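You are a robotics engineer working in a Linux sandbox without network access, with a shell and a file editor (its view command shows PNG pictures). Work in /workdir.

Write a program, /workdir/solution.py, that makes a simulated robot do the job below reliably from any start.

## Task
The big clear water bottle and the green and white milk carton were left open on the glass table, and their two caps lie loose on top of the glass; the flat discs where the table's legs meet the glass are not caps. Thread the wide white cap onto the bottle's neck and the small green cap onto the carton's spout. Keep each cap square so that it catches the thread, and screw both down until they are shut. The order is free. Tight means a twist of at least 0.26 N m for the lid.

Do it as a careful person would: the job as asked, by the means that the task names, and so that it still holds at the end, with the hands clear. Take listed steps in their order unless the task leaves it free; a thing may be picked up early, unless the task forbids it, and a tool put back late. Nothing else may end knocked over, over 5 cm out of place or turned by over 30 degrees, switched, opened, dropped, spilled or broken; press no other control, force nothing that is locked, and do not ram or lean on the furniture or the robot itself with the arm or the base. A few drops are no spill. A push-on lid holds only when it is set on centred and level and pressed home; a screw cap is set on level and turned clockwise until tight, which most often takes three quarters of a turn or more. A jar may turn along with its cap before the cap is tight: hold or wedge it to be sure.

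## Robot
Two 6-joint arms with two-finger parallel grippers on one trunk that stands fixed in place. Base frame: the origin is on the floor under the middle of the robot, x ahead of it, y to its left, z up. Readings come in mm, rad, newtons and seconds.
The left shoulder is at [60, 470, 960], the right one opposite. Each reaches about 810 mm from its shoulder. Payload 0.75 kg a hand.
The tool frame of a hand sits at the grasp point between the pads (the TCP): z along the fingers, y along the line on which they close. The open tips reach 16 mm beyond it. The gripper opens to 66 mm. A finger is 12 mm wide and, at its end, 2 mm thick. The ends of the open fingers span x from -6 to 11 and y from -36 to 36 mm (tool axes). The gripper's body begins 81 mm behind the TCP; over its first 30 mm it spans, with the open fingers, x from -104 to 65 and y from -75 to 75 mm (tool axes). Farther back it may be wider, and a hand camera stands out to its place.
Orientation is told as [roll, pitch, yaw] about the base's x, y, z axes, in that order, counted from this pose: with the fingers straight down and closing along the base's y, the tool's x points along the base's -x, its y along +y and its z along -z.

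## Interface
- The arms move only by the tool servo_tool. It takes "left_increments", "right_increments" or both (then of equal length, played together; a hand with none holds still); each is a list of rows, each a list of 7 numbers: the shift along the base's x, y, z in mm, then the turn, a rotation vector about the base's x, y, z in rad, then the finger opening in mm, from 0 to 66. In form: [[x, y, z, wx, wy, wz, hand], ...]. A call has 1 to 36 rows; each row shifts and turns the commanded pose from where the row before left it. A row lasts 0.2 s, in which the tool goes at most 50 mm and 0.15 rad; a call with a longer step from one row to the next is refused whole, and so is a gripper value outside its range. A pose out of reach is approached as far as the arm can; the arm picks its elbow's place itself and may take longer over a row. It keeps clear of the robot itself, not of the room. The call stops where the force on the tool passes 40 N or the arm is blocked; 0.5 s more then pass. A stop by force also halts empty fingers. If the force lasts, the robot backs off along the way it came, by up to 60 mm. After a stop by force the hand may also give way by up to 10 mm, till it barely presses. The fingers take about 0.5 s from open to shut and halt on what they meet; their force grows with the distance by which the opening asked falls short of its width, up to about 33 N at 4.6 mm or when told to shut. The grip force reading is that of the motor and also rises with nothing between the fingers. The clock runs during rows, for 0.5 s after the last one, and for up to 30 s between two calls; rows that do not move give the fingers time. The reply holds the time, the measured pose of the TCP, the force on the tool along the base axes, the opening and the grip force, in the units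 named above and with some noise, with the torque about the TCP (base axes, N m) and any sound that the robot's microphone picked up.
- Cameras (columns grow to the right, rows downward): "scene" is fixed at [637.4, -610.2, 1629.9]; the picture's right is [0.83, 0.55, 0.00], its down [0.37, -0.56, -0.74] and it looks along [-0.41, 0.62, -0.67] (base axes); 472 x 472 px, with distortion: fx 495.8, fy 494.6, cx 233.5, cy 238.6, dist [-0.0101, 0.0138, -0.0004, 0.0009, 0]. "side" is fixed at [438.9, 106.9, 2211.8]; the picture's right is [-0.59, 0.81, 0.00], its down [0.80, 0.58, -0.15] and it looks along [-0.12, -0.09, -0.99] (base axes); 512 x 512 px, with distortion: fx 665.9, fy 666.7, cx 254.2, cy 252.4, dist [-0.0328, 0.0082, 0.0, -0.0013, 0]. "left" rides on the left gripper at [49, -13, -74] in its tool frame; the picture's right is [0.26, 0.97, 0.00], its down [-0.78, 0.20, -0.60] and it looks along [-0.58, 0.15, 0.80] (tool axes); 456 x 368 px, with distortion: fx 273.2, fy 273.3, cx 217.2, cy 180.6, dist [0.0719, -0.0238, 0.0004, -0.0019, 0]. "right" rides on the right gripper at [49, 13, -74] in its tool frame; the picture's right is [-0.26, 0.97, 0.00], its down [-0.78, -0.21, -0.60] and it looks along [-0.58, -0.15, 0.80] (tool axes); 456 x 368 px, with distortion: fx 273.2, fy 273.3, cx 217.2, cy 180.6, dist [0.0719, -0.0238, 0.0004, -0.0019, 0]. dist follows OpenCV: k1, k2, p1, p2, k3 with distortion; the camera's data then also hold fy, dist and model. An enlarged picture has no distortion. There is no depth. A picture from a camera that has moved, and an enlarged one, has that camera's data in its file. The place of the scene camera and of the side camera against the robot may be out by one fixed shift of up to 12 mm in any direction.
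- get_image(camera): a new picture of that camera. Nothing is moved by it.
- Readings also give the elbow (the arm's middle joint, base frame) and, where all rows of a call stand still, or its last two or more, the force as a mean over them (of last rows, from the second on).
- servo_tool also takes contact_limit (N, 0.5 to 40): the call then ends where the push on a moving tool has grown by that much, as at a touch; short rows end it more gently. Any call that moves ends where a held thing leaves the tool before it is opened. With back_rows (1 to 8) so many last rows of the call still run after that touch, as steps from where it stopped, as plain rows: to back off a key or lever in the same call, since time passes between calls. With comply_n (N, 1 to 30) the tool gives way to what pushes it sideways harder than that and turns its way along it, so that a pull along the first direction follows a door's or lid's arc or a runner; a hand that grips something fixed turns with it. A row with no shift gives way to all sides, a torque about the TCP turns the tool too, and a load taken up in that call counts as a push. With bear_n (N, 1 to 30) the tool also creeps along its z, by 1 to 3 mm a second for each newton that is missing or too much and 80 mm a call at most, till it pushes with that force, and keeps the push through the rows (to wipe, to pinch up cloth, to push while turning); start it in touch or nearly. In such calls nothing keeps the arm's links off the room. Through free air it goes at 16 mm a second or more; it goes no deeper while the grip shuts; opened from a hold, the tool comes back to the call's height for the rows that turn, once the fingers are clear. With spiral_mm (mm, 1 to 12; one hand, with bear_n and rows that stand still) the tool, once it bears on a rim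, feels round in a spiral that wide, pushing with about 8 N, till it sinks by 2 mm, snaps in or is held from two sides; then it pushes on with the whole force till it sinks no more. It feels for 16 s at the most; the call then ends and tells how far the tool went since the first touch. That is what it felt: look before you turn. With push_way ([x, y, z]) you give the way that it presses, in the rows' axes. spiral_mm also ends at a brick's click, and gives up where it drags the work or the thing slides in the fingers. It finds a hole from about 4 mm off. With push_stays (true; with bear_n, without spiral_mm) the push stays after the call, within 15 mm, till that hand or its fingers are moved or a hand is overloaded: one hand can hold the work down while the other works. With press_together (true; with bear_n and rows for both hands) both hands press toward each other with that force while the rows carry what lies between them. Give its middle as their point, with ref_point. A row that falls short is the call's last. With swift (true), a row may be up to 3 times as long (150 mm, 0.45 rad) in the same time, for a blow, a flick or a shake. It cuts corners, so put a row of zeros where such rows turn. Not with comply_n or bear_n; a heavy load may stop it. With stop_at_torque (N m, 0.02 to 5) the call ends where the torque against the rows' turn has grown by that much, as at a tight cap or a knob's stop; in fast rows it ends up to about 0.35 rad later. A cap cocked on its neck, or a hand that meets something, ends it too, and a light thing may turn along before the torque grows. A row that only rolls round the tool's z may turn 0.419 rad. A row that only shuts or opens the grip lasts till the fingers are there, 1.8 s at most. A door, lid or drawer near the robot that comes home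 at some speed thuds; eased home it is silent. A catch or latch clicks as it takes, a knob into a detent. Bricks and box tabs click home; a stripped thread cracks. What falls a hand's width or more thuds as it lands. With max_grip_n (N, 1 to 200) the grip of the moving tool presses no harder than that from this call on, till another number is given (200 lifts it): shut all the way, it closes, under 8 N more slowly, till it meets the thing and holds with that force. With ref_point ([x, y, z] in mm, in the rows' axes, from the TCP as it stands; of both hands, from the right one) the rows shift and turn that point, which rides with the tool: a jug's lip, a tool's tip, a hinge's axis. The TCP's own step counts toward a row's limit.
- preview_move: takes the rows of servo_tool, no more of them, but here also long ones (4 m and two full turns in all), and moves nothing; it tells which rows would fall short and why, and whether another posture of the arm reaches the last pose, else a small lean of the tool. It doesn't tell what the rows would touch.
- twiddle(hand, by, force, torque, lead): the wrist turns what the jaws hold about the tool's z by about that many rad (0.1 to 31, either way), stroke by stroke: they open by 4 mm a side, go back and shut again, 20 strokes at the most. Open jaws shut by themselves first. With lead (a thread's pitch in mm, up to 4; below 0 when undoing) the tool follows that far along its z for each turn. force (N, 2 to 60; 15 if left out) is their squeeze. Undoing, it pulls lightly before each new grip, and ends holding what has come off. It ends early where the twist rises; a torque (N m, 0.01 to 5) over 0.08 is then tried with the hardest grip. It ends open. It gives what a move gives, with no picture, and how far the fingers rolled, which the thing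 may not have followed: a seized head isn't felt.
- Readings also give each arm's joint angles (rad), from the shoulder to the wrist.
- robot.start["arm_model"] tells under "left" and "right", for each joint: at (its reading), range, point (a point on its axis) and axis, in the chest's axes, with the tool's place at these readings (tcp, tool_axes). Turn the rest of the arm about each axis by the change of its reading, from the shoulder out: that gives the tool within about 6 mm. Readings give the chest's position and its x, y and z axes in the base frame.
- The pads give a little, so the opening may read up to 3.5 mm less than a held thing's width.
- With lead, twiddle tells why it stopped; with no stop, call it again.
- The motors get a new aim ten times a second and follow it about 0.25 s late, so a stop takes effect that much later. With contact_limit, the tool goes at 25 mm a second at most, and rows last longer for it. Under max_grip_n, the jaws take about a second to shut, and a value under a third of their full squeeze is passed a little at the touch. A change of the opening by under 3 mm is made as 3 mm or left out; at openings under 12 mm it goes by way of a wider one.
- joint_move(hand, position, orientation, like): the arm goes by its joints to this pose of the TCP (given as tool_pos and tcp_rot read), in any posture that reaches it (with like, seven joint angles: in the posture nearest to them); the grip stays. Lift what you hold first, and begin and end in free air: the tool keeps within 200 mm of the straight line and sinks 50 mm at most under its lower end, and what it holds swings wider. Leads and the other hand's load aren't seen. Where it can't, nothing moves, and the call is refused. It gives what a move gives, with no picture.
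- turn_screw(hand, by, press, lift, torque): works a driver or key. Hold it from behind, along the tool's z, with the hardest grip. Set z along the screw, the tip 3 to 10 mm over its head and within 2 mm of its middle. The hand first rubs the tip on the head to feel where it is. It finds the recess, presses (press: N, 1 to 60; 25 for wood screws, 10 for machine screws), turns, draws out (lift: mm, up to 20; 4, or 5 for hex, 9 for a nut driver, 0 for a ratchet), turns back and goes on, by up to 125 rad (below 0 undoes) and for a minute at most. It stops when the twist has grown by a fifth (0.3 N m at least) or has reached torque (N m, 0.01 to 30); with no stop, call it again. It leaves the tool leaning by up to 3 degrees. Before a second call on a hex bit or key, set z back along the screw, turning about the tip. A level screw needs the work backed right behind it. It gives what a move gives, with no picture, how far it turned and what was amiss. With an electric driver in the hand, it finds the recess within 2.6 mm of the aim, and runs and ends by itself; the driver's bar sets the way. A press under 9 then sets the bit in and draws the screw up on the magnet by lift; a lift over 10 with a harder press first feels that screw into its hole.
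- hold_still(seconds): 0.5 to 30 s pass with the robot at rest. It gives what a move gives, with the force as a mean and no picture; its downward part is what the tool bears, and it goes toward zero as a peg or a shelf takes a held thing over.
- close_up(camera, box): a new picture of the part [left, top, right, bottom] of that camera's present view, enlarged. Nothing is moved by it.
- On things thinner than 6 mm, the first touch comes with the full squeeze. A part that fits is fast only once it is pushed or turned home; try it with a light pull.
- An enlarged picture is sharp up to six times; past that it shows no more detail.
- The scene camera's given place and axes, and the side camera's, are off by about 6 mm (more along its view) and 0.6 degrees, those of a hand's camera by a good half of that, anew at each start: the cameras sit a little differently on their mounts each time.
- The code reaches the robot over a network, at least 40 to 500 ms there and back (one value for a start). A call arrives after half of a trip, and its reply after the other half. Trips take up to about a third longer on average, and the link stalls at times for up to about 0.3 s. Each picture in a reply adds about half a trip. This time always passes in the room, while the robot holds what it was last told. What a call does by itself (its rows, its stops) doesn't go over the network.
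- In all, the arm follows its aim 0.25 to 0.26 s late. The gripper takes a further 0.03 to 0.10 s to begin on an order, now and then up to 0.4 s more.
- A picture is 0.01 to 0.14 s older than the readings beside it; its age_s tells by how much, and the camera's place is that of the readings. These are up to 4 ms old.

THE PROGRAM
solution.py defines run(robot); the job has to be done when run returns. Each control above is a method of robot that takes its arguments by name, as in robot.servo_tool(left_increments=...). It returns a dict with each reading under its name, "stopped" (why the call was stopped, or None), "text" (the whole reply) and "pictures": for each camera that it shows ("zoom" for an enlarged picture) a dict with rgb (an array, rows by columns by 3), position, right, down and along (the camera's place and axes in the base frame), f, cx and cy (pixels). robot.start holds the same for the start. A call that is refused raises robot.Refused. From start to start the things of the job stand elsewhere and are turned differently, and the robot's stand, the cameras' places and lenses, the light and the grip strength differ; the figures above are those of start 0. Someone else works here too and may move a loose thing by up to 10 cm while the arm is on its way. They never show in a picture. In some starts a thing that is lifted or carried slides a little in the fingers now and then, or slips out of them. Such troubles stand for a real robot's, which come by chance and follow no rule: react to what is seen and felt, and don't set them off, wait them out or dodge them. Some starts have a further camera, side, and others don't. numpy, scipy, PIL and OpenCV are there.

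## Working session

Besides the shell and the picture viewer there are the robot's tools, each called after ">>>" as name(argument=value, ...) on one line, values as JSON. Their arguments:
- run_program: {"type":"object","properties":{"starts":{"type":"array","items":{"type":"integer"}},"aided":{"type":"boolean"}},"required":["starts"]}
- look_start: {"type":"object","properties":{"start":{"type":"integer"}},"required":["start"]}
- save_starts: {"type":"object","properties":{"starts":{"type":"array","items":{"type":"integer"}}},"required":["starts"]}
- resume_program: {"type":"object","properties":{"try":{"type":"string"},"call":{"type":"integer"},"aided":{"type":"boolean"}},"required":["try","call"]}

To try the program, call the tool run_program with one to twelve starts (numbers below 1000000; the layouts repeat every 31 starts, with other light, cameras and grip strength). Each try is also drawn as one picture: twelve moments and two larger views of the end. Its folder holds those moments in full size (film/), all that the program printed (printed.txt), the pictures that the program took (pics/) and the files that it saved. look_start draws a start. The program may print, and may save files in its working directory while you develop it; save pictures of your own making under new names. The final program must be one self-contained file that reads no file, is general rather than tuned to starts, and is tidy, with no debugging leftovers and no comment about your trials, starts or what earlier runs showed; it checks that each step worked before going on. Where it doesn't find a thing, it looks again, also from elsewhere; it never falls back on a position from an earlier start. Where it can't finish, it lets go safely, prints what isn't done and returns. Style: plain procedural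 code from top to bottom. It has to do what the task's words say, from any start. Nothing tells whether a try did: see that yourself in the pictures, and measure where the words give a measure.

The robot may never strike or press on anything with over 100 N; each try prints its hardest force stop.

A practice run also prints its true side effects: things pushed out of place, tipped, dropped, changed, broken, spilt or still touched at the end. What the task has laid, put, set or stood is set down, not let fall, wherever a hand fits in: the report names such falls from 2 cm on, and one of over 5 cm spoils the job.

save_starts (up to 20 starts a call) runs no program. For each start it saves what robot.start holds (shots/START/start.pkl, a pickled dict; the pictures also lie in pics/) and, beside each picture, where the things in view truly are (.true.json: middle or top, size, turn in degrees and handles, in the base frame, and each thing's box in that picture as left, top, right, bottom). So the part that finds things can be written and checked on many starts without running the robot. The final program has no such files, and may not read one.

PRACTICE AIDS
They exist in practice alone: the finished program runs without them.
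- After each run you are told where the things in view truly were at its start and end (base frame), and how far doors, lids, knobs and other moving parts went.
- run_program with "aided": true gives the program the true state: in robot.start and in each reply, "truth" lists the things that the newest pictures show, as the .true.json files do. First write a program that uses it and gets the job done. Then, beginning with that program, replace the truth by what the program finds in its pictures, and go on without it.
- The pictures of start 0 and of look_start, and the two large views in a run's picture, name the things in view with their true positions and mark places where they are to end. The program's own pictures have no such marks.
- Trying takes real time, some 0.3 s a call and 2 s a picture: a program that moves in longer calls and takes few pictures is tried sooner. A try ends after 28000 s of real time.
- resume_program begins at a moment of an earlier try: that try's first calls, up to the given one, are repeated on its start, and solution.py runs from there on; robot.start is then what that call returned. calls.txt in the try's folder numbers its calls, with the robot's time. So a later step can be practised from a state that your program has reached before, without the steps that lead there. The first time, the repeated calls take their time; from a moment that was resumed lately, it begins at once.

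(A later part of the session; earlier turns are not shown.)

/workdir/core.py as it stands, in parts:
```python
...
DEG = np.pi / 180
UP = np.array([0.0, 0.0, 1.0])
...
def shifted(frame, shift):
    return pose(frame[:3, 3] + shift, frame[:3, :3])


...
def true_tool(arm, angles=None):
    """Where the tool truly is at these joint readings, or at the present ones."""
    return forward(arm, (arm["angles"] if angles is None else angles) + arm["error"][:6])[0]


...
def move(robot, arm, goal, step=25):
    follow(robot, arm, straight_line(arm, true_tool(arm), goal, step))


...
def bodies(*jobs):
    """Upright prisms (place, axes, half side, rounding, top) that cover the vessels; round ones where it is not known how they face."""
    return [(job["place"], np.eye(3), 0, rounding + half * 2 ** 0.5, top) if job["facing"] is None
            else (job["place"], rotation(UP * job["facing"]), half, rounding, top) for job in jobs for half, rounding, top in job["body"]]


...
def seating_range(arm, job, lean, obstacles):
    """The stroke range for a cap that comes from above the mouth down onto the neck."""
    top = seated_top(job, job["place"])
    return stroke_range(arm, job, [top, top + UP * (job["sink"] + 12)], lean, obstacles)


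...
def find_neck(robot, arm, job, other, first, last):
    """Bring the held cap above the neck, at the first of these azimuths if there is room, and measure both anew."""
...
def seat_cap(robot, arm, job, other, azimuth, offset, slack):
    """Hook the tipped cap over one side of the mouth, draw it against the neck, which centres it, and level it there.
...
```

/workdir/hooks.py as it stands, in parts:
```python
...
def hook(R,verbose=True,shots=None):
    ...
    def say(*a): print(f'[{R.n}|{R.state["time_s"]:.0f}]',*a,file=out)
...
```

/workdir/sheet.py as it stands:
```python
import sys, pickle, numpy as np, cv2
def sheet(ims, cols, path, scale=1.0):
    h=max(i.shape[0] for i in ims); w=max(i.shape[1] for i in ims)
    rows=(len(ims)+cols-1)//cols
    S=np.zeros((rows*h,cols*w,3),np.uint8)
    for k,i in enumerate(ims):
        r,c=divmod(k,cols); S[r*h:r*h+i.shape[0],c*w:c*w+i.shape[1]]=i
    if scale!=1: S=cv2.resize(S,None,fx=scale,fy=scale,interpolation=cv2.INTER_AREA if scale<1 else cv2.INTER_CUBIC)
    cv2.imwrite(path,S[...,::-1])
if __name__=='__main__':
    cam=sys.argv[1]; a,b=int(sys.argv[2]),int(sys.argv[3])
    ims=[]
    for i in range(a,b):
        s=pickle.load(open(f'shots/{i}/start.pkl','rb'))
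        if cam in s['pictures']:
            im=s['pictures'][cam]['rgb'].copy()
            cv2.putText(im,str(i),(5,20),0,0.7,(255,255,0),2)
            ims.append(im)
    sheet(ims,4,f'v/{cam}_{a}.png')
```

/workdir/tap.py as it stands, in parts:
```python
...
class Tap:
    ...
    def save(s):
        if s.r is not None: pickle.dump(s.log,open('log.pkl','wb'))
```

```bash
cd /workdir && sed -n 860,1292p core.py
```

```text
    view["free"][:] = 1
    camera, axis, closing = view["pose"][:3, 3], tool[:3, :3] @ held["axis"], tool[:3, 1]
    expected = camera + (held_top(arm) - camera) / held.get("scale", 1.0)
    rise, spread = (0.4, 0.05) if "scale" in held else (2.0, 2.0)
    found = search_near(view, dict(held["shape"], reversed=0.6), expected, span, rise, axis, closing)
    if "scale" in held:
        found -= closing * (closing @ (found - expected))
    return dict(fit_shape(view, held["shape"], found, spread, axis, closing, 0.04), camera=camera, expected=expected)


def see_held(robot, arm):
    """Check the held cap in a picture, and note where it lies in the fingers.

    The first picture is taken while the cap still stands at its known height, which gives the scale for the later ones.
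    """
    held, first, tool = arm["held"], "scale" not in arm["held"], true_tool(arm)
    fit = fit_held(robot, arm, 7)
    if not first and fit["match"] < 0.5:
        fit = max(fit, fit_held(robot, arm, 18), key=lambda choice: choice["match"])
    if fit["match"] < 0.3 or abs(arm["width"] - held["width"]) > 4:
        raise Trouble("the cap is not in the fingers")
    camera, expected, ray = fit["camera"], fit["expected"], fit["centre"] - fit["camera"]
    if first:
        held["scale"] = 1 + np.clip((expected[2] - fit["centre"][2]) * ray[2] / (ray[2] ** 2 + 70 ** 2), -0.02, 0.02)
    tipped = not first and np.linalg.norm(np.cross(fit["axis"], tool[:3, :3] @ held["axis"])) > 3 * DEG
    if first or tipped or np.linalg.norm(np.cross(expected - camera, ray)) > 0.6 * np.linalg.norm(ray):
        held["centre"] = carried(np.linalg.inv(tool), camera + held["scale"] * ray)
    if tipped:
        held["axis"] = fit["axis"] @ tool[:3, :3]


def close_in(robot, arm, job, top, grip, lean):
    """Come down the last stretch to the grip's pose, and shut the fingers on the level cap whose top is here.

    Where the fingertips touch down before they are in place, the grip is taken a little higher.
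    """
    move(robot, arm, backed_off(grip, 14), 8)
    settle(robot, arm, backed_off(grip, 10), 1.5, 3.0)
    for rise in (0.0, 2.0, 4.0):
        move(robot, arm, shifted(grip, (rise + 2) * UP), 4)
        if settle(robot, arm, shifted(grip, rise * UP), 0.7, 0.9):
            break
        miss = true_tool(arm)[:3, 3] - grip[:3, 3]
        if np.linalg.norm(miss[:2]) < 1.3 and abs(miss[2]) < rise + 2.5:
            break
    set_opening(robot, arm, 0.0)
    if abs(arm["width"] - job["cap_width"]) > 4:
        raise Trouble("the fingers did not shut on the cap")
    tool = np.linalg.inv(true_tool(arm))
    arm["held"] = {"shape": job["cap"], "width": job["cap_width"], "lean": lean,
                   "centre": carried(tool, top) * [1, 0, 1], "axis": tool[:3, :3] @ UP}


def let_go(robot, arm, job):
    """Ease off, open the fingers and draw them back till they are clear of the cap."""
    if arm["press"] > EASED:
        follow(robot, arm, [arm["angles"]], EASED / 2, 1)
    arm["held"] = None
    set_opening(robot, arm, job["opening"])
    move(robot, arm, backed_off(true_tool(arm), job["cap_height"] + 12), 10)


def hover_over_cap(robot, arm, job, other, guess):
    """Come down before a loose cap, measuring it on the way; gives its top, azimuth and lean, or None where it is no cap."""
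    cap, arm["opening"] = new_mark(job["cap"], guess), job["opening"]
    merit, azimuth, lean = plan_pick(arm, job, guess, other)
    if not np.isfinite(merit) or pick_room(arm, job, guess, azimuth, lean, bodies(job, other)) < -3:
        return None
    travel(robot, arm, at_height(backed_off(grip_pose(job, guess, azimuth, lean)), ABOVE_CAPS), bodies(job, other))
    look(robot, arm)
    sight(robot, arm, cap, 25)
    for _ in range(3):
        expected = cap["place"]
        move(robot, arm, backed_off(grip_pose(job, expected, azimuth, lean)))
        look(robot, arm)
        fit = sight(robot, arm, cap, 10 if cap["sightings"] else 25)
        if fit is None:
            return None
        if np.linalg.norm(cap["place"] - expected) < 5:
            break
    return along_ray(fit["view"], fit["centre"], cap["place"][2]), azimuth, lean


def fetch_cap(robot, arm, job, other):
    """Take the cap from the table and lift it."""
    found = next(filter(None, (hover_over_cap(robot, arm, job, other, guess) for guess in job["cap_places"])), None)
    if found is None:
        raise Trouble("the cap was not found")
    top, azimuth, lean = found
    job["pick"] = top, azimuth
    close_in(robot, arm, job, top, grip_pose(job, top, azimuth, lean), lean)
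    see_held(robot, arm)
    move(robot, arm, shifted(true_tool(arm), 15 * UP), 8)
    see_held(robot, arm)


def put_back(robot, arm, job, other):
    """Set the held cap down where it was taken from."""
    top, azimuth = job["pick"]
    goal = cap_pose(arm, top + 2 * UP, azimuth)
    travel(robot, arm, backed_off(goal), bodies(job, other))
    move(robot, arm, goal, 5)
    let_go(robot, arm, job)


def find_neck(robot, arm, job, other, first, last):
    """Bring the held cap above the neck, at the first of these azimuths if there is room, and measure both anew."""
    views = [sighting_pose(job["place"] + job["rim"] / 3 * UP, azimuth, arm["held"]["lean"]) for azimuth in (first, (first + last) / 2)]
    travel(robot, arm, views[bool(room_at(arm, views[0], bodies(job, other), arm["width"]) < 8)], bodies(job, other))
    see_held(robot, arm)
    fit = measure(robot, arm, job["neck"], job["place"], 10)
    if fit is None:
        raise Trouble("the neck is not where it was")
    job["place"] = along_ray(fit["view"], fit["centre"], job["place"][2])
    if job["boxy"]:
        job["facing"] = square_facing(fit["view"], job["place"])


def hook_poses(arm, job, mouth, azimuth, way):
    """The tool's poses along the hook, with the cap tipped forward (way 1) or backward (-1)."""
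    low, poses = -way * np.array([np.cos(azimuth), np.sin(azimuth), 0.0]), []
    for out, height, share in HOOK:
        foot = mouth + out * low + height * UP
        level, turn = cap_pose(arm, foot + job["cap_height"] * UP, azimuth), rotation(share * job["tip"] * np.cross(UP, low))
        poses.append(pose(foot + turn @ (level[:3, 3] - foot), turn @ level[:3, :3]))
    return poses


def seat_cap(robot, arm, job, other, azimuth, offset, slack):
    """Hook the tipped cap over one side of the mouth, draw it against the neck, which centres it, and level it there.

    Tells whether it has dropped on, to within the slack of its full depth.
    """
    mouth, home = job["place"] + job["rim"] * UP + rotation(UP * azimuth) @ offset, seated_top(job, job["place"])
    hooks = [hook_poses(arm, job, mouth, azimuth, way) for way in (1, -1)]
    merits = [np.clip(room_at(arm, poses[1], bodies(other), arm["width"]), -10, 10) + 20 * min(readings_at(arm, poses[1])[2], 1.2)
              for poses in hooks]
    above, outside, against, *levelling = hooks[np.argmax(merits)]
    move(robot, arm, above, 10)
    settle(robot, arm, above, 1.2, 2.0)
    move(robot, arm, shifted(outside, UP), 3)
    settle(robot, arm, outside, 1.2, 0.9)
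    move(robot, arm, against, 1.5)
    follow(robot, arm, [angles for start, end in zip([against] + levelling, levelling) for angles in straight_line(arm, start, end, 3)])
    for _ in range(4):
        if slack / 2 < held_top(arm)[2] - home[2] < job["sink"] - 2.5:
            follow(robot, arm, straight_line(arm, true_tool(arm), cap_pose(arm, home, azimuth), 4), LIGHT_PRESS)
    if held_top(arm)[2] - home[2] < slack:
        return True
    move(robot, arm, cap_pose(arm, home + (job["sink"] + 12) * UP, azimuth), 5)
    return False


# ---------------------------------------------------------------- screwing

def azimuth_of(arm):
    """The azimuth of the hand, by the line on which its fingers close."""
    closing = true_tool(arm)[:3, 1]
    return np.arctan2(-closing[0], closing[1])


def twist_of(arm):
    """The clockwise twist that the turning hand gives: what its motors give about the vertical, less their friction."""
    wrist_axis = forward(arm, arm["angles"])[1][4]
    return arm["moment"][2] - FRICTION[5] - FRICTION[4] * abs(wrist_axis[2])


def find_seated_cap(robot, arm, job):
    """Measure the cap on the neck from the open hand, if need be from farther back, and note its place."""
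    guess = np.r_[job["place"][:2], job["home"][2] - THREAD_DEPTH * min(job["turned"] / THREAD, 1)]
    for span in (15, 30):
        fit = measure(robot, arm, job["capped"], guess, span, known_height=True)
        if fit is not None:
            job["place"] = fit["centre"]
            return
        move(robot, arm, backed_off(true_tool(arm), 20))
    job["lost"] = True
    raise Trouble("the cap is not seen on the neck")


def regrip(robot, arm, job, other, azimuth, lean):
    """Take the cap on the neck anew, well centred, with the hand at this azimuth and lean."""
    if arm["held"]:
        let_go(robot, arm, job)
    for _ in range(3):
        expected = job["place"]
        hover = backed_off(grip_pose(job, expected + job["rise"] * UP, azimuth, lean), job["cap_height"] + 12)
        travel(robot, arm, hover, bodies(job, other))
        find_seated_cap(robot, arm, job)
        if np.linalg.norm(job["place"] - expected) < 7:
            break
    close_in(robot, arm, job, job["place"], grip_pose(job, job["place"] + job["rise"] * UP, azimuth, lean), lean)


def look_at_box(robot, arm, job):
    return look_closely(robot, arm, np.r_[job["place"][:2], BOX_TOP], MAP_STEPS[-1])


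def seen_turn(robot, arm, job, expected):
    """How far the vessel has turned clockwise since the last look, where a square top shows it; else as expected."""
    view = look_at_box(robot, arm, job) if job["boxy"] else None
    before, job["facing"] = job["facing"], view and square_facing(view, job["place"])
    if before is None or job["facing"] is None:
        return expected
    return expected + wrapped(before - job["facing"] - expected, 90 * DEG)


def turn_step(robot, arm, job, anchor, angle, press):
    """Turn the held cap clockwise about its own axis, and note how much of the turn was the vessel's; gives the hand's turn.

    The upright hand rolls its last joint alone, with the waist and the forearm kept at the anchor.
    """
    before, parts = azimuth_of(arm), np.linspace(0, angle, int(abs(angle) / (4 * DEG)) + 2)[1:]
    if arm["held"]["lean"] == 0:
        path = [np.where([1, 0, 0, 1, 0, 0], anchor, arm["angles"]) + np.eye(6)[5] * part for part in parts]
    else:
        top = np.r_[job["place"][:2], held_top(arm)[2]]
        path = [readings_at(arm, cap_pose(arm, top, before - part)) for part in parts]
    send(robot, arm, rows_through(arm, path, press, 1), press)
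    if arm["width"] < job["cap_width"] - 5:
        raise Trouble("the fingers slipped off the cap")
    made = wrapped(before - azimuth_of(arm))
    if angle:
        strained = press > LIGHT_PRESS and twist_of(arm) > 0.7 * job["shut_twist"]
        along = seen_turn(robot, arm, job, made if angle < 0 else strained * np.clip(job["turned"] + made - THREAD, 0, 1.5 * made))
        job.update(turned=job["turned"] + made - along, along=job["along"] + along, strain=job["strain"] + strained * made)
    return made


def turn_cap(robot, arm, job, angle, press):
    """Turn the held cap by this angle in a few steps."""
    anchor = arm["angles"]
    for steps in range(int(abs(angle) / (36 * DEG)) + 1, 0, -1):
        angle -= turn_step(robot, arm, job, anchor, np.clip(angle / steps, -40 * DEG, 40 * DEG), press)
    job["place"] = np.r_[held_top(arm)[:2], job["place"][2]]


def hangs_on(robot, arm, job):
    """Lift the held cap a little; tells whether the carton's top has kept its place in the picture, and so come up too."""
    before = look_at_box(robot, arm, job)
    move(robot, arm, shifted(true_tool(arm), TEST_LIFT * UP), 5)
    after = look_at_box(robot, arm, job)
    first, lifted, standing = (green_from_above(view, job["place"]) for view in (before, dict(after, pose=before["pose"]), after))
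    return map_difference(first, lifted) < map_difference(first, standing)


def bring_near(robot, arm):
    """Carry the lifted vessel a little toward the shoulder, if the upright hand would have to stretch for it."""
    toward = (arm["shoulder"] - held_top(arm)) * [1, 1, 0]
    reach = np.linalg.norm(toward)
    if reach > EASY_REACH + 5:
        move(robot, arm, shifted(true_tool(arm), toward / reach * min(reach - EASY_REACH, LONGEST_SHIFT)), 5)


def set_down(robot, arm, job):
    """Lower the vessel that hangs on the held cap straight down onto the glass."""
    drop = held_top(arm)[2] - job["place"][2]
    if drop > 6:
        move(robot, arm, shifted(true_tool(arm), (4 - drop) * UP), 4)
    drop = max(held_top(arm)[2] - job["place"][2], 0)
    follow(robot, arm, straight_line(arm, true_tool(arm), shifted(true_tool(arm), -drop * UP), 2), EASED)
    job["place"] = held_top(arm)


def start_thread(robot, arm, job, other):
    """Set the held cap on the neck and give it its first turn. From then on the job's place is the cap's top.

    A light vessel is lifted by the cap before the fingers open, to prove that the thread has caught.
    """
    first, last, _ = seating_range(arm, job, arm["held"]["lean"], bodies(other))
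    if first == last:
        put_back(robot, arm, job, other)
        raise Trouble("the neck cannot be reached with this grip")
    for offset, slack in SEATINGS:
        find_neck(robot, arm, job, other, first, last)
        neck = job["place"]
        if not seat_cap(robot, arm, job, other, first, offset, slack):
            continue
        job.update(seated=True, place=held_top(arm), home=seated_top(job, neck), turned=0.0)
        turn_cap(robot, arm, job, min(first - last, CAUGHT + 10 * DEG if job["light"] else FREE_RUN), LIGHT_PRESS)
        if not job["light"]:
            return
        job["place"] = held_top(arm)
        if hangs_on(robot, arm, job):
            bring_near(robot, arm)
            set_down(robot, arm, job)
            return
        job.update(seated=False, place=neck)
    raise Trouble("the cap does not go onto the neck")


def wring(robot, arm, job, room):
    """Press the vessel hard onto the glass and turn the cap on, by `room` at most, till it has long stood the full twist.

    The press stays within what the fingers hold, and the stroke ends where they slide down the cap all the same.
    """
    anchor, height, most = arm["angles"], held_top(arm)[2], 1.05 * arm["grasp_force"]
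    for _ in range(30):
        if held_top(arm)[2] > height + 3:
            move(robot, arm, shifted(true_tool(arm), (height - held_top(arm)[2]) * UP), 3)
        press = min(np.interp(job["strain"] / job["hardest_at"], [0.5, 1.0], [HARD_PRESS, HARDEST_PRESS]), most)
        if arm["press"] < 0.9 * press:
            turn_step(robot, arm, job, anchor, 0.0, min(arm["press"] + press / 2, press))
            continue
        room -= turn_step(robot, arm, job, anchor, min(np.clip(THREAD - 15 * DEG - job["turned"], 7 * DEG, 20 * DEG), room), press)
        job["twist"] = max(job["twist"], twist_of(arm) if arm["press"] else 0.0)
        at_end = job["turned"] > THREAD - 3 * DEG
        stood = job["strain"] > (30 if at_end else 60) * DEG and job["twist"] > TIGHT
        job["shut"] = stood or job["twist"] > job["shut_twist"] + (0.15 if at_end else 0.25)
        if job["shut"] or room < 3 * DEG or held_top(arm)[2] < height - 3.5:
            break
    if job["shut"] and not job["boxy"]:
        job["along"] += np.clip(job["turned"] - THREAD, 0, 20 * DEG)
    job["place"] = np.r_[held_top(arm)[:2], job["place"][2]]


def tighten(robot, arm, job, other):
    """Run the cap down in strokes and wring it shut. The leaning hand wrings while its elbow unbends, which it does smoothly."""
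    for _ in range(9):
        if job["shut"]:
            return
        first, last, lean = plan_strokes(arm, job, other)
        if job["turned"] < FREE_RUN - 15 * DEG:
            regrip(robot, arm, job, other, first, lean)
            turn_cap(robot, arm, job, min(first - last, FREE_RUN - job["turned"]), LIGHT_PRESS)
        else:
            first = min(first, max(bearing(arm, job["place"]) + (8 if lean else 40) * DEG, last + 45 * DEG))
            regrip(robot, arm, job, other, first, lean)
            wring(robot, arm, job, min(first - last, 100 * DEG))
    if not job["shut"]:
        raise Trouble("the cap does not get tight")


def leave_as_found(robot, arm, job, other):
    """Turn the vessel back by its tight cap as far as it has turned along, let go, and check its place."""
    for _ in range(3):
        if abs(job["along"]) < 10 * DEG:
            break
        first, last, lean = plan_strokes(arm, job, other)
        if not arm["held"] or (first - azimuth_of(arm)) % (2 * np.pi) < min(job["along"], 30 * DEG):
            regrip(robot, arm, job, other, max(first - job["along"], last), lean)
        turn_step(robot, arm, job, arm["angles"], 0.0, EASED)
        turn_cap(robot, arm, job, -min(job["along"], (first + 5 * DEG - azimuth_of(arm)) % (2 * np.pi)), EASED)
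    if arm["held"]:
        let_go(robot, arm, job)
        find_seated_cap(robot, arm, job)
        job["along"] += seen_turn(robot, arm, job, 0.0)
    if abs(job["along"]) > 20 * DEG:
        raise Trouble("the vessel is not turned back")


# ---------------------------------------------------------------- the job

def find_things(robot, arms, jobs, lookouts):
    """Overlook the table with the left hand, and note where the vessels stand and where the loose caps may lie."""
    known = bodies(*[job for job in jobs if job["place"] is not None])
    park(robot, arms[1], known)
    views = survey(robot, arms[0], known, lookouts)
    for job in jobs:
        if not job["seated"]:
            places = search_table(views, job["neck"], job["neck"]["height"])
            if len(places) == 1:
                job.update(place=places[0], facing=None)
            elif job["place"] is None:
                raise Trouble("a vessel's neck is not clearly seen")
            job["cap_places"] = search_table(views, job["cap"], job["cap"]["height"])
        elif job.pop("lost", False):
            places = search_table(views, job["capped"], job["place"][2])
            job["place"] = next((place for place in places if np.linalg.norm(place - job["place"]) < 150), job["place"])


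def close_vessel(robot, arms, job, other):
    """Do what is still to be done to shut this vessel."""
    if not job["seated"] and not any(arm["held"] for arm in arms):
        job["arm"] = max(arms, key=lambda arm: plan_pick(arm, job, job["cap_places"][0], other)[0])
    arm = job["arm"]
    park(robot, arms[arm is arms[0]], bodies(job, other))
    if len(arm["views"]) < 3:
        survey(robot, arm, bodies(job, other), 3)
    if not job["seated"]:
        job["place"] = study_neck(robot, arm, job["neck"], job["place"], bodies(job, other))["place"]
        seen_turn(robot, arm, job, 0.0)
        if not arm["held"]:
            fetch_cap(robot, arm, job, other)
        start_thread(robot, arm, job, other)
    tighten(robot, arm, job, other)
    leave_as_found(robot, arm, job, other)


def free_hand(robot, job, other):
    """After a failed step: set down what the hand has lifted, let go and draw back."""
    arm = job["arm"]
    holds = arm["held"] and abs(arm["width"] - job["cap_width"]) < 4
    if holds and not job["seated"]:
        move(robot, arm, shifted(true_tool(arm), (job["sink"] + 12) * UP), 5)
        put_back(robot, arm, job, other)
        return
    if holds:
        set_down(robot, arm, job)
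    let_go(robot, arm, job)


def run(robot):
    arms = [make_arm(robot.start, name) for name in ("left", "right")]
    for arm in arms:
        arm["views"].append({"angles": arm["lens"]["angles"], "edges": straight_edges(arm["lens"])})
    jobs = [dict(job, arm=arms[0], place=None, facing=None, seated=False, shut=False, done=False,
                 turned=0.0, along=0.0, strain=0.0, twist=0.0) for job in (CARTON, BOTTLE)]
    lookouts = 3
    for job, other in (jobs, jobs[::-1]):
        for attempt in range(1, ATTEMPTS + 1):
            try:
                if lookouts:
                    find_things(robot, arms, jobs, lookouts)
                lookouts = 0
                close_vessel(robot, arms, job, other)
                job["done"] = True
                break
            except (Trouble, robot.Refused) as trouble:
                print(f"Attempt {attempt} at {job['name']} failed: {trouble}")
                lookouts = len(LOOKOUTS)
                with suppress(Trouble, robot.Refused):
                    free_hand(robot, job, other)
    for arm in arms:
        with suppress(Trouble, robot.Refused):
            park(robot, arm, bodies(*[job for job in jobs if job["place"] is not None]))
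    for job in jobs:
        if job["done"]:
            print(f"Done: {job['name']} is shut, with a twist of {job['twist']:.2f} N m.")
        elif job["shut"]:
            print(f"Not done: {job['name']} is tight, but the vessel may not stand as it stood.")
        else:
            print(f"Not done: {job['name']} is {'not tight' if job['seated'] else 'not set on'}.")
```

```bash
cd /workdir && cat t_hook.py && python t_hook.py 05 2>&1 | tail -50; cat dev_solution.py; cat carton_solution.py
```

```text
import glob,re,sys,numpy as np
pat=re.compile(r'move \[(.*?)\] (gc|wc)\[(.*?)\] y\S+ t(\d+) \w+\[(.*?)\] y\S+ t(\d+)')
for kind in ('gc','wc'):
  for d in sorted(glob.glob('runs/0[4-9][0-9]_*')):
    if d[5:8]<(sys.argv[1] if len(sys.argv)>1 else '040'): continue
    try: L=open(d+'/dbg.txt').read().split('\n')
    except: continue
    for i,l in enumerate(L):
        if 'SEATED' in l and kind+'[' in l:
            ms=[m for m in (pat.search(x) for x in L[max(i-4,0):i]) if m][-2:]
            if len(ms)<2 or int(ms[0].group(4))<8: continue
            base=np.array(eval(ms[0].group(5)),float); s=''
            b0=np.array(ms[0].group(1).split(),float); u=b0[:2]/np.linalg.norm(b0[:2]); b1=np.array(ms[1].group(1).split(),float); u=(b0-b1)[:2]/np.linalg.norm((b0-b1)[:2]); w=np.array([-u[1],u[0]])
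            mouth,half=(982.7,5.6) if kind=='gc' else (1038.6,13.7)
            for m in ms:
                b=np.array(m.group(1).split(),float); c=np.array(eval(m.group(3)),float); v=np.array(eval(m.group(5)),float)
                s+=' | bel out %.1f side %.1f h %.1f  true out %.0f side %.0f h %.1f drag %.0f t%s'%(b[:2]@u,b[:2]@w,b[2]-(4.8 if kind=='gc' else 22),(c-base)[:2]@u,(c-base)[:2]@w,c[2]-half-mouth,-(v-base)[:2]@u,m.group(6))
            print(d[5:],kind,'FAIL' if 'UNSEATED' in l else 'ok  ',s)
050_start74 gc ok    | bel out 8.3 side -0.8 h -1.1  true out 7 side -1 h -0.3 drag 0 t0 | bel out 1.8 side -0.8 h -3.4  true out 1 side -0 h -2.3 drag 0 t0
050_start77 gc ok    | bel out 7.9 side 0.5 h 1.4  true out 5 side 1 h 1.7 drag 0 t0 | bel out 1.0 side 0.5 h -0.5  true out -1 side 0 h -0.3 drag 1 t1
051_start58 gc ok    | bel out 9.0 side 0.6 h 2.7  true out 8 side 1 h 2.7 drag 0 t0 | bel out 1.0 side 0.6 h -1.6  true out 0 side 1 h -1.3 drag 3 t1
051_start63 gc FAIL  | bel out 7.5 side 0.8 h 1.9  true out 8 side 2 h 1.7 drag 0 t0 | bel out 1.1 side 0.8 h -0.6  true out 1 side 2 h -0.3 drag 3 t2
051_start63 gc FAIL  | bel out 7.7 side 0.7 h -1.4  true out 8 side 2 h -1.3 drag 0 t0 | bel out 1.2 side 0.7 h -0.3  true out 2 side 2 h -0.3 drag 3 t1
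051_start63 gc FAIL  | bel out 7.5 side -2.8 h -0.6  true out 7 side -2 h -0.3 drag 0 t0 | bel out 0.7 side -2.8 h -1.4  true out 1 side -1 h -1.3 drag 3 t1
051_start63 gc FAIL  | bel out 8.6 side 3.5 h 0.7  true out 8 side 6 h 0.7 drag 0 t0 | bel out 0.6 side 3.5 h 1.5  true out 1 side 5 h 0.7 drag 4 t2
051_start63 gc ok    | bel out 8.1 side -1.7 h 1.5  true out 8 side -0 h 0.7 drag 0 t0 | bel out 1.1 side -1.7 h -1.8  true out 1 side -0 h -2.3 drag 0 t0
051_start65 gc ok    | bel out 9.9 side 1.9 h 2.5  true out 9 side 1 h 2.7 drag 0 t0 | bel out 0.4 side 1.9 h -2.4  true out -0 side 2 h -2.3 drag 1 t1
051_start74 gc ok    | bel out 8.3 side -1.3 h 0.8  true out 8 side -1 h 1.7 drag 0 t0 | bel out 0.9 side -1.3 h -2.1  true out 0 side -1 h -1.3 drag 2 t1
051_start77 gc ok    | bel out 7.4 side -0.1 h 2.0  true out 5 side 1 h 1.7 drag 0 t0 | bel out 0.9 side -0.1 h -1.8  true out -1 side 1 h -2.3 drag 1 t1
051_start79 gc FAIL  | bel out 9.1 side 0.1 h 2.3  true out 8 side 1 h -1.3 drag 0 t0 | bel out 0.6 side 0.1 h 1.7  true out -1 side 1 h -1.3 drag 3 t2
051_start79 gc FAIL  | bel out 9.2 side 0.4 h -0.4  true out 10 side 1 h 0.7 drag 0 t0 | bel out -0.5 side 0.4 h -1.1  true out -0 side 1 h -0.3 drag 4 t2
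051_start79 gc ok    | bel out 8.3 side -0.9 h -0.1  true out 9 side -0 h 0.7 drag 0 t0 | bel out 1.8 side -0.9 h -1.5  true out 1 side -1 h -1.3 drag 0 t0
050_start64 wc ok    | bel out 11.0 side 1.4 h -1.3  true out 6 side 1 h -1.3 drag 0 t0 | bel out 4.4 side 1.4 h -1.5  true out -0 side 1 h -1.3 drag 3 t1
050_start74 wc ok    | bel out 12.0 side 1.6 h 3.5  true out 7 side 1 h 2.7 drag 0 t0 | bel out 3.5 side 1.6 h -1.4  true out -1 side 0 h -1.3 drag 2 t1
050_start77 wc ok    | bel out 11.4 side 0.6 h 0.0  true out 7 side 0 h -0.3 drag 0 t0 | bel out 5.3 side 0.6 h -2.5  true out 1 side -1 h -2.3 drag 1 t0
import sys; sys.path.insert(0,'/workdir')
from tap import *
import core as C
from hooks import hook
from sheet import sheet
def run(robot):
    R=Tap(robot); shots=[]; hook(R,False,shots)
    try: C.run(R)
    finally: R.save(); pickle.dump(R.fits,open('fits.pkl','wb')); sheet([s[1] for s in shots],8,'fits.png')
import sys; sys.path.insert(0,'/workdir')
from tap import *
import core as C
from hooks import hook
from sheet import sheet
def run(robot):
    R=Tap(robot); shots=[]; hook(R,False,shots); cv=C.close_vessel
    C.close_vessel=lambda rb,arms,job,other: cv(rb,arms,job,other) if job['light'] else None
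    try: C.run(R)
    finally: R.save(); pickle.dump(R.fits,open('fits.pkl','wb')); sheet([s[1] for s in shots],8,'fits.png')
```

```bash
cd /workdir && cat hooks.py; cat ed.py; cat tap.py
```

```text
"""Development only: prints what the steps of core do."""
import core, numpy as np, cv2, time
from core import *
def hook(R,verbose=True,shots=None):
    def wrap(name,after=None,before=None):
        f=getattr(core,name); f=getattr(f,'plain',f)
        def g(*a,**k):
            if before: before(*a,**k)
            n=R.n; t=time.process_time(); r=f(*a,**k)
            if after: after(r,R.n-n,time.process_time()-t,*a,**k)
            return r
        g.plain=f; setattr(core,name,g)
    out=open('dbg.txt','w',buffering=1)
    def say(*a): print(f'[{R.n}|{R.state["time_s"]:.0f}]',*a,file=out)
    def both(*a): say(*a); print(*[str(x)[:110] for x in a])
    core.print=both
    def names(job): return ('gc','carton') if job['cap'] is GREEN_CAP else ('wc','bottle')
    zero={}
    def rel(job):
        c,v=names(job)
        if c not in R.truth or v not in R.truth: return f"turned {job['turned']/DEG:.0f} along {job['along']/DEG:.0f}"
        a=R.truth[v]['yaw']-R.truth[c]['yaw']; zero.setdefault(c,a)
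        return f"rel {(a-zero[c]+20)%360-20:.0f} turned {job.get('turned',0)/DEG:.0f} along {job['along']/DEG:.0f} "+R.tr(c,v)
    def settle(r,n,t,robot,arm,goal,*a,**k):
        T=true_tool(arm)
        if verbose or not r: say('settle',r,n,T[:3,3]-goal[:3,3],turn_between(goal,T)/DEG)
    wrap('settle',settle)
    last={}
    def fit(r,n,t,view,shape,*a,**k):
        last['fit']=r
        if shots is not None:
            im=view['rgb'].copy(); im[view['free']<0.5]//=2
            for circles,_,_ in shape['outlines']:
                for p in project(view,outline(view,r['centre'],r['axis'],circles,40)[0]): cv2.circle(im,tuple((p*16).astype(int)),20,(255,0,0),-1,cv2.LINE_AA,4)
            cv2.putText(im,f"{R.n} m{r['match']:.2f} s{r['seen']:.2f}",(3,26),0,0.9,(255,255,0),2); shots.append((R.n,cv2.resize(im,None,fx=.5,fy=.5,interpolation=cv2.INTER_AREA)))
    wrap('fit_shape',fit)
    def measure(r,n,t,robot,arm,shape,guess,span,*a,**k):
        f=last.pop('fit',None)
        say('measure',round(shape.get('height',0)),'ok' if r else 'NO',*([f['centre'].round(1),(f['centre']-guess).round(1),'m%.2f s%.2f'%(f['match'],f['seen'])] if f else []))
    wrap('measure',measure)
    def held(r,n,t,robot,arm):
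        f=last.pop('fit'); h=arm['held']; say('held',h['centre'].round(1),h['axis'],'scale %.3f'%h.get('scale',0),'fit',(f['centre']-held_top(arm)).round(1),(f['axis'][:2]/DEG).round(1),'m%.2f'%f['match'],arm['width'],arm['grasp_force'])
    wrap('see_held',held)
    cur={}
    def send(r,n,t,robot,arm,rows,press=0,**k):
        snd=[l for l in R.last['text'].split('\n') if 'sound' in l]
        if r or snd: say('STOP' if r else '',(r or '')[:90],snd)
    wrap('send',send)
    def down(r,n,t,robot,arm,goal,step=25):
        if step in (3,1.5) and arm['held']: say('  move',(held_top(arm)-seated_top(cur['job'],cur['job']['place'])).round(1),R.tr(*names(cur['job'])))
    wrap('move',down)
    wrap('study_neck',lambda r,n,t,robot,arm,*a:say('neck',r['place'],'err',(arm['error'][:9]/DEG).round(1),arm['error'][9:].round(1)))
    wrap('plan_pick',lambda r,n,t,arm,*a:say('plan',arm['name'],round(r[0],1),round(r[1]/DEG),round(r[2]/DEG)))
    wrap('find_things',lambda r,n,t,robot,arm,jobs,*a:say('found',[(j['place'].round(),[p[:2].round().tolist() for p in j['cap_places']]) for j in jobs],R.tr('gc','carton','wc','bottle')))
    wrap('close_vessel',None,lambda robot,arms,job,other:cur.update(job=job))
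    def seated(r,n,t,robot,arm,job,*a): zero.pop(names(job)[0],None); say('SEATED' if r else 'UNSEATED',rel(job))
    wrap('seat_cap',seated)
    for nm in ('regrip','wring','fetch_cap','hangs_on','set_down','let_go','turn_cap','leave_as_found'):
        wrap(nm,lambda r,n,t,robot,arm,job,*a,nm=nm:say(nm.upper(),'' if r is None else r,job['place'].round(1),'tw %.2f'%job['twist'],rel(job)))
    def grabber(view,shape,guess,span,*a):
        R.fits[R.n]=dict(view={**{k:view[k] for k in ('f','fy','cx','cy','dist','pose','angles')},'png':cv2.imencode('.png',view['rgb'])[1],'mask':cv2.imencode('.png',(view['free']*255).astype(np.uint8))[1]},shape=shape,guess=guess,span=span,a=a,truth=dict(R.truth))
    R.fits={}; wrap('search_near',None,grabber)
    wrap('plan_strokes',lambda r,n,t,*a:say('plan_strokes',np.round(np.array(r)/DEG)))
    wrap('turn_step',lambda r,n,t,robot,arm,job,anchor,angle,press:say('  step %.0f/%.0f press %.0f'%(r/DEG,angle/DEG,press),held_top(arm).round(1),arm['force'].round(),'e%.2f tw %.2f strain %.0f'%(arm['angles'][2],twist_of(arm),job['strain']/DEG),rel(job)))
    return say,wrap
def sub(p,a,b):
    p='/workdir/src/'+[f for f in __import__('os').listdir('/workdir/src') if f.startswith(str(p))][0]
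    s=open(p).read(); assert s.count(a)>=1,(p,a); open(p,'w').write(s.replace(a,b))
def func(p,name,new):
    import re
    p='/workdir/src/'+[f for f in __import__('os').listdir('/workdir/src') if f.startswith(str(p))][0]
    s=open(p).read(); m=re.search(r'^def '+name+r'\(.*?(?=^\n\n(def |# -)|\Z)',s,re.S|re.M); assert m,(p,name)
    open(p,'w').write(s[:m.start()]+(new.strip('\n')+'\n' if new.strip() else '')+s[m.end()+(0 if new.strip() else 2):])
"""Development only: records the calls of a try, replays them on a resume or offline, prints true states."""
import pickle, os, cv2, numpy as np, copy
np.set_printoptions(precision=2,suppress=True,linewidth=200)
def load(run):
    return pickle.load(open(os.path.join('/workdir/runs',run,'log.pkl'),'rb'))
def full(reply):
    r=dict(reply); r['pictures']={k:(p if 'rgb' in p else dict(p,rgb=cv2.imdecode(p['png'],1))) for k,p in reply.get('pictures',{}).items()}
    return r
class End(BaseException): pass
class Refused(Exception): pass
class Tap:
    def __init__(s,robot=None,replay=None,calls=None):
        s.r=robot; s.old=load(replay) if replay else None
        s.n=0; s.upto=(calls if calls is not None else len(s.old)-1) if replay else 0
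        s.start=s.old[0][2] if replay else robot.start
        s.log=[('start',{},s.start)]; s.last=s.start; s.state=s.start
        s.Refused=robot.Refused if robot else Refused; s.truth={}; s.note(s.start)
    def note(s,r):
        for t in r.get('truth',[]):
            n={'big water bottle':'bottle','milk carton':'carton'}.get(t['name']) or (('wc' if max(t['size'])>38 else 'gc') if t['name']=='lid' else None)
            if n: s.truth[n]=t
    def tr(s,*names):
        return ' '.join(f"{n}{[round(x) for x in t['centre']]} y{t['yaw']:.0f} t{t['tilt']:.0f}" for n in names for t in [s.truth.get(n)] if t)
    def __getattr__(s,name):
        def call(**kw):
            s.n+=1
            if s.n<=s.upto:
                m,k,r=s.old[s.n]
                if m!=name: raise End(f'replay differs at {s.n}: {m} was called, now {name}')
                s.log.append((m,k,r)); r=full(r)
            elif s.r is None: raise End('end of log')
            else:
                r=getattr(s.r,name)(**kw); lean=dict(r)
                lean['pictures']={k:{**{a:b for a,b in p.items() if a!='rgb'},'png':cv2.imencode('.png',p['rgb'])[1]} for k,p in r.get('pictures',{}).items()}
                s.log.append((name,kw,lean))
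            s.last=r; s.note(r)
            if 'left_tool_pos' in r: s.state=r
            return r
        return call
    def save(s):
        if s.r is not None: pickle.dump(s.log,open('log.pkl','wb'))
```

```bash
cd /workdir && cat > hook_solution.py <<'EOF'
import sys; sys.path.insert(0,'/workdir')
from tap import *
import core as C
from core import *
from hooks import hook
TAIL=[(-3.5, -4.5, 1.0), (-3.0, -6.0, 0.5), (-2.0, -7.5, 0.0)]
V={'A':(20,[(4,10,1),(4,0.5,1),(-3.5,-1.5,1)]+TAIL),
   'B':(20,[(4,10,1),(4,2.0,1),(-3.5,1.0,1)]+TAIL),
   'C':(26,[(4,10,1),(4,2.5,1),(-3.5,1.5,1),(-3.5,-3.5,.9),(-3.0, -6.0, 0.45), (-2.0, -7.5, 0.0)])}
class Fin(BaseException): pass
def run(robot):
    R=Tap(robot); say,wrap=hook(R,False,None)
    def st(robot,arm,job,other):
        first,last,_=C.seating_range(arm,job,arm["held"]["lean"],bodies(other))
        for off in [(0,2,0),(0,-2,0),(0,0,1.5),(0,0,-1.5),(0,1.5,-1),(0,-1.5,1)]:
            for k,(tip,H) in V.items():
                C.HOOK=H; job['tip']=tip*DEG
                first,last,_=C.seating_range(arm,job,arm["held"]["lean"],bodies(other))
                C.find_neck(robot,arm,job,other,first,last)
                ok=C.seat_cap(robot,arm,job,other,first,off,2.5)
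                say('RESULT',k,off,ok); print('RESULT',k,off,ok)
                if ok: C.move(robot,arm,shifted(true_tool(arm),18*UP),5)
        raise Fin()
    C.start_thread=st
    try: C.run(R)
    except Fin: pass
    finally: R.save()
EOF
cp hook_solution.py solution.py
```

```text
(no output)
```

>>> run_program(starts=[63,79,65,58], aided=true)

```text
start 63: the program ran to its end; ended at 1008 s after 551 calls; force stops 0; side effects: water jug was pushed out of place; water jug/cap is still touched; picture: runs/052_start63/film.png
truly, at the start (base frame, mm): big water bottle middle [430.0, -50.0, 894.0], turned -90.0 degrees; milk carton middle [480.0, 134.0, 866.0], turned 97.0 degrees; lid middle [310.0, -180.0, 764.0], turned -90.0 degrees; lid middle [290.0, 50.0, 755.0], turned -90.0 degrees
truly, at the end (base frame, mm): big water bottle middle [406.0, -118.0, 895.0], turned -88.0 degrees; milk carton middle [460.0, 132.0, 866.0], turned 100.0 degrees; lid middle [407.0, -116.0, 1046.0], turned -99.0 degrees; lid middle [436.0, 129.0, 981.0], turned 40.0 degrees
RESULT A (0, 2, 0) True
RESULT B (0, 2, 0) True
RESULT C (0, 2, 0) True
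RESULT A (0, -2, 0) False
RESULT B (0, -2, 0) True
RESULT C (0, -2, 0) True
RESULT A (0, 0, 1.5) True
RESULT B (0, 0, 1.5) True
RESULT C (0, 0, 1.5) False
RESULT A (0, 0, -1.5) False
Attempt 1 at the green cap on the carton failed: the cap slipped out of the fingers
Attempt 2 at the green cap on the carton failed: the cap was not found
Attempt 3 at the green cap on the carton failed: the cap was not found
Attempt 4 at the green cap on the carton failed: the cap was not found
RESULT A (0, 2, 0) True
RESULT B (0, 2, 0) True
RESULT C (0, 2, 0) True
RESULT A (0, -2, 0) True
RESULT B (0, -2, 0) True
RESULT C (0, -2, 0) True
RESULT A (0, 0, 1.5) True
RESULT B (0, 0, 1.5) True
RESULT C (0, 0, 1.5) True
RESULT A (0, 0, -1.5) True
RESULT B (0, 0, -1.5) True
RESULT C (0, 0, -1.5) True
RESULT A (0, 1.5, -1) True
RESULT B (0, 1.5, -1) True
RESULT C (0, 1.5, -1) True
RESULT A (0, -1.5, 1) True
RESULT B (0, -1.5, 1) True
RESULT C (0, -1.5, 1) True

start 79: the program ran to its end; ended at 366 s after 260 calls; force stops 0; side effects: milk/cap is still touched; picture: runs/052_start79/film.png
truly, at the start (base frame, mm): big water bottle middle [430.0, 0.0, 894.0], turned -90.0 degrees; milk carton middle [474.0, 165.0, 866.0], turned -162.0 degrees; lid middle [290.0, 100.0, 755.0], turned -90.0 degrees
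truly, at the end (base frame, mm): big water bottle middle [430.0, 0.0, 894.0], turned -90.0 degrees; milk carton middle [434.0, 183.0, 867.0], turned -162.0 degrees; lid middle [434.0, 181.0, 1010.0], turned 50.0 degrees; lid middle [310.0, -130.0, 764.0], turned -90.0 degrees
RESULT A (0, 2, 0) True
RESULT B (0, 2, 0) True
RESULT C (0, 2, 0) True
RESULT A (0, -2, 0) False
RESULT B (0, -2, 0) True
RESULT C (0, -2, 0) True
RESULT A (0, 0, 1.5) True
RESULT B (0, 0, 1.5) True
RESULT C (0, 0, 1.5) True
RESULT A (0, 0, -1.5) True
RESULT B (0, 0, -1.5) True
RESULT C (0, 0, -1.5) True
RESULT A (0, 1.5, -1) True
RESULT B (0, 1.5, -1) True
RESULT C (0, 1.5, -1) True
RESULT A (0, -1.5, 1) True
RESULT B (0, -1.5, 1) False
RESULT C (0, -1.5, 1) True

start 65: the program ran to its end; ended at 624 s after 405 calls; force stops 0; side effects: milk/cap is still touched; picture: runs/052_start65/film.png
truly, at the start (base frame, mm): big water bottle middle [430.0, 0.0, 894.0], turned -90.0 degrees; milk carton middle [467.0, 146.0, 866.0], turned -35.0 degrees; lid middle [310.0, -130.0, 764.0], turned -90.0 degrees; lid middle [290.0, 100.0, 755.0], turned -90.0 degrees
truly, at the end (base frame, mm): big water bottle middle [430.0, 0.0, 894.0], turned -90.0 degrees; milk carton middle [454.0, 151.0, 866.0], turned -35.0 degrees; lid middle [448.0, 145.0, 1004.0], turned -118.0 degrees; lid middle [310.0, -130.0, 764.0], turned -90.0 degrees
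RESULT A (0, 2, 0) True
RESULT B (0, 2, 0) True
RESULT C (0, 2, 0) True
RESULT A (0, -2, 0) True
RESULT B (0, -2, 0) True
RESULT C (0, -2, 0) True
RESULT A (0, 0, 1.5) True
Attempt 1 at the green cap on the carton failed: the cap slipped out of the fingers
RESULT A (0, 2, 0) False
RESULT B (0, 2, 0) False
RESULT C (0, 2, 0) False
RESULT A (0, -2, 0) False
RESULT B (0, -2, 0) False
RESULT C (0, -2, 0) False
RESULT A (0, 0, 1.5) False
RESULT B (0, 0, 1.5) False
RESULT C (0, 0, 1.5) False
RESULT A (0, 0, -1.5) False
RESULT B (0, 0, -1.5) False
RESULT C (0, 0, -1.5) False
RESULT A (0, 1.5, -1) False
RESULT B (0, 1.5, -1) False
RESULT C (0, 1.5, -1) False
RESULT A (0, -1.5, 1) False
RESULT B (0, -1.5, 1) False
RESULT C (0, -1.5, 1) False

start 58: the program ran to its end; ended at 381 s after 245 calls; force stops 0; side effects: milk/cap is still touched; picture: runs/052_start58/film.png
truly, at the start (base frame, mm): big water bottle middle [430.0, 0.0, 894.0], turned -90.0 degrees; milk carton middle [444.0, 128.0, 866.0], turned 9.0 degrees; lid middle [310.0, -130.0, 764.0], turned -90.0 degrees; lid middle [290.0, 100.0, 755.0], turned -90.0 degrees
truly, at the end (base frame, mm): big water bottle middle [430.0, 0.0, 894.0], turned -90.0 degrees; milk carton middle [414.0, 131.0, 866.0], turned 11.0 degrees; lid middle [418.0, 131.0, 1006.0], turned 34.0 degrees; lid middle [310.0, -130.0, 764.0], turned -90.0 degrees
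RESULT A (0, 2, 0) True
RESULT B (0, 2, 0) True
RESULT C (0, 2, 0) True
RESULT A (0, -2, 0) True
RESULT B (0, -2, 0) True
RESULT C (0, -2, 0) True
RESULT A (0, 0, 1.5) True
RESULT B (0, 0, 1.5) True
RESULT C (0, 0, 1.5) True
RESULT A (0, 0, -1.5) True
RESULT B (0, 0, -1.5) True
RESULT C (0, 0, -1.5) True
RESULT A (0, 1.5, -1) True
RESULT B (0, 1.5, -1) True
RESULT C (0, 1.5, -1) True
RESULT A (0, -1.5, 1) True
RESULT B (0, -1.5, 1) True
RESULT C (0, -1.5, 1) True
```

```bash
cd /workdir; grep -n "RESULT\|Attempt\|STOP\|held\|sound" runs/052_start63/dbg.txt | sed -n 1,50p | cut -c1-250
```

```text
14:[41|75] held [0.2 0.8 8.7] [-0.35  0.01 -0.94] scale 0.999 fit [-0.  -0.1 -0. ] [-0. -0.] m0.72 26.2 24.0
15:[43|77] held [0.2 0.8 8.7] [-0.35  0.01 -0.94] scale 0.999 fit [0.1 0.2 0.2] [-0.6  0.1] m0.77 26.2 23.7
17:[45|84] held [0.2 0.8 8.7] [-0.35  0.01 -0.94] scale 0.999 fit [ 0.8 -0.1 -1. ] [2.3 0.2] m0.86 26.0 24.2
22:[55|100] RESULT A (0, 2, 0) True
23:[58|104] held [0.2 0.8 8.7] [-0.35  0.01 -0.94] scale 0.999 fit [ 0.7 -0.1 -0.9] [1.  0.2] m0.84 26.0 24.0
28:[77|130] RESULT B (0, 2, 0) True
29:[80|134] held [0.2 0.8 8.7] [-0.35  0.01 -0.94] scale 0.999 fit [ 1.  -0.1 -0.6] [0.8 0.2] m0.79 26.0 24.3
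34:[88|148] RESULT C (0, 2, 0) True
35:[91|152] held [0.2 0.8 8.7] [-0.35  0.01 -0.94] scale 0.999 fit [ 1.3 -0.1 -0.8] [0.7 0.7] m0.83 26.0 24.2
40:[102|169] RESULT A (0, -2, 0) False
41:[104|171] held [ 0.3  0.8 12. ] [-0.35  0.01 -0.94] scale 0.999 fit [ 0.1  0.  -0. ] [1.1 0.5] m0.83 26.0 23.7
46:[112|184] RESULT B (0, -2, 0) True
47:[115|188] held [ 0.3  0.8 12. ] [-0.35  0.01 -0.94] scale 0.999 fit [ 0.3 -0.  -0.3] [ 1.7 -0.4] m0.83 26.0 23.9
52:[123|202] RESULT C (0, -2, 0) True
53:[126|206] held [ 0.3  0.8 12. ] [-0.35  0.01 -0.94] scale 0.999 fit [-0.1  0.   0.2] [0.5 0.7] m0.83 26.0 23.9
58:[131|216] RESULT A (0, 0, 1.5) True
59:[134|220] held [ 0.3  0.8 12. ] [-0.35  0.01 -0.94] scale 0.999 fit [ 0.3 -0.  -0.2] [1.4 0.8] m0.84 26.0 23.7
64:[142|233] RESULT B (0, 0, 1.5) True
65:[145|238] held [ 0.3  0.8 12. ] [-0.35  0.01 -0.94] scale 0.999 fit [-0.  -0.  -0.1] [0.8 0.7] m0.81 26.0 24.2
70:[153|252] RESULT C (0, 0, 1.5) False
71:[155|254] held [ 2.2  0.8 17. ] [-0.35  0.01 -0.94] scale 0.999 fit [ 0.1  0.  -0.1] [3.2 0.5] m0.80 25.8 23.6
76:[162|266] RESULT A (0, 0, -1.5) False
77:[164|268] held [ 2.2  0.8 17. ] [-0.35  0.01 -0.94] scale 0.999 fit [ 0.1  0.  -0.2] [2.9 0.9] m0.83 25.8 24.1
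79:[166|271] STOP stopped in row 5 (left hand): the held thing left the tool; the commanded pose is now the  []
80:[166|271] Attempt 1 at the green cap on the carton failed: the cap slipped out of the fingers
96:[203|358] Attempt 2 at the green cap on the carton failed: the cap was not found
112:[241|450] Attempt 3 at the green cap on the carton failed: the cap was not found
128:[278|539] Attempt 4 at the green cap on the carton failed: the cap was not found
143:[332|658] held [-4.8 -0.2 -4.9] [-0.49 -0.   -0.87] scale 1.000 fit [-0.  0. -0.] [-0.3  0.4] m0.89 44.1 23.9
144:[334|660] held [-4.8 -0.2 -4.9] [-0.49 -0.   -0.87] scale 1.000 fit [ 0. -0.  0.] [-0.6  0.5] m0.88 44.1 23.6
146:[336|666] held [-4.8 -0.2 -4.9] [-0.49 -0.   -0.87] scale 1.000 fit [ 0.1  0.3 -0.3] [ 1.  -0.1] m0.63 44.1 24.1
151:[343|678] RESULT A (0, 2, 0) True
152:[346|682] held [-4.8 -0.2 -4.9] [-0.49 -0.   -0.87] scale 1.000 fit [ 0.2  0.4 -0.3] [0.1 0.4] m0.67 44.1 23.7
157:[358|700] RESULT B (0, 2, 0) True
158:[361|705] held [-4.8 -0.2 -4.9] [-0.49 -0.   -0.87] scale 1.000 fit [ 0.1  0.3 -0.5] [-0.1  0.1] m0.59 43.9 22.9
163:[369|719] RESULT C (0, 2, 0) True
164:[372|723] held [-4.8 -0.2 -4.9] [-0.49 -0.   -0.87] scale 1.000 fit [ 0.1  0.3 -0.6] [-0.2  0.2] m0.64 43.9 23.2
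169:[380|737] RESULT A (0, -2, 0) True
170:[383|741] held [-2.8 -0.2 -1.4] [-0.49 -0.   -0.87] scale 1.000 fit [ 0.  0. -0.] [-0.5 -1.1] m0.67 43.9 23.3
175:[391|754] RESULT B (0, -2, 0) True
176:[394|758] held [-2.8 -0.2 -1.4] [-0.49 -0.   -0.87] scale 1.000 fit [ 0.   0.3 -0.1] [-0.3  0.3] m0.81 43.9 23.4
181:[401|772] RESULT C (0, -2, 0) True
182:[404|776] held [-2.8 -0.2 -1.4] [-0.49 -0.   -0.87] scale 1.000 fit [ 0.   0.2 -0.1] [0.2 0.5] m0.80 43.9 23.2
187:[411|788] RESULT A (0, 0, 1.5) True
188:[414|792] held [-2.8 -0.2 -1.4] [-0.49 -0.   -0.87] scale 1.000 fit [ 0.   0.2 -0.2] [-0.1  0.7] m0.78 43.9 23.2
193:[422|806] RESULT B (0, 0, 1.5) True
194:[425|810] held [-2.8 -0.2 -1.4] [-0.49 -0.   -0.87] scale 1.000 fit [-0.   0.1 -0.1] [-0.3  0.5] m0.80 43.9 23.3
199:[437|828] RESULT C (0, 0, 1.5) True
200:[440|832] held [-2.8 -0.2 -1.4] [-0.49 -0.   -0.87] scale 1.000 fit [-0.   0.1 -0.3] [0.2 0.5] m0.81 43.9 23.4
205:[449|847] RESULT A (0, 0, -1.5) True
```

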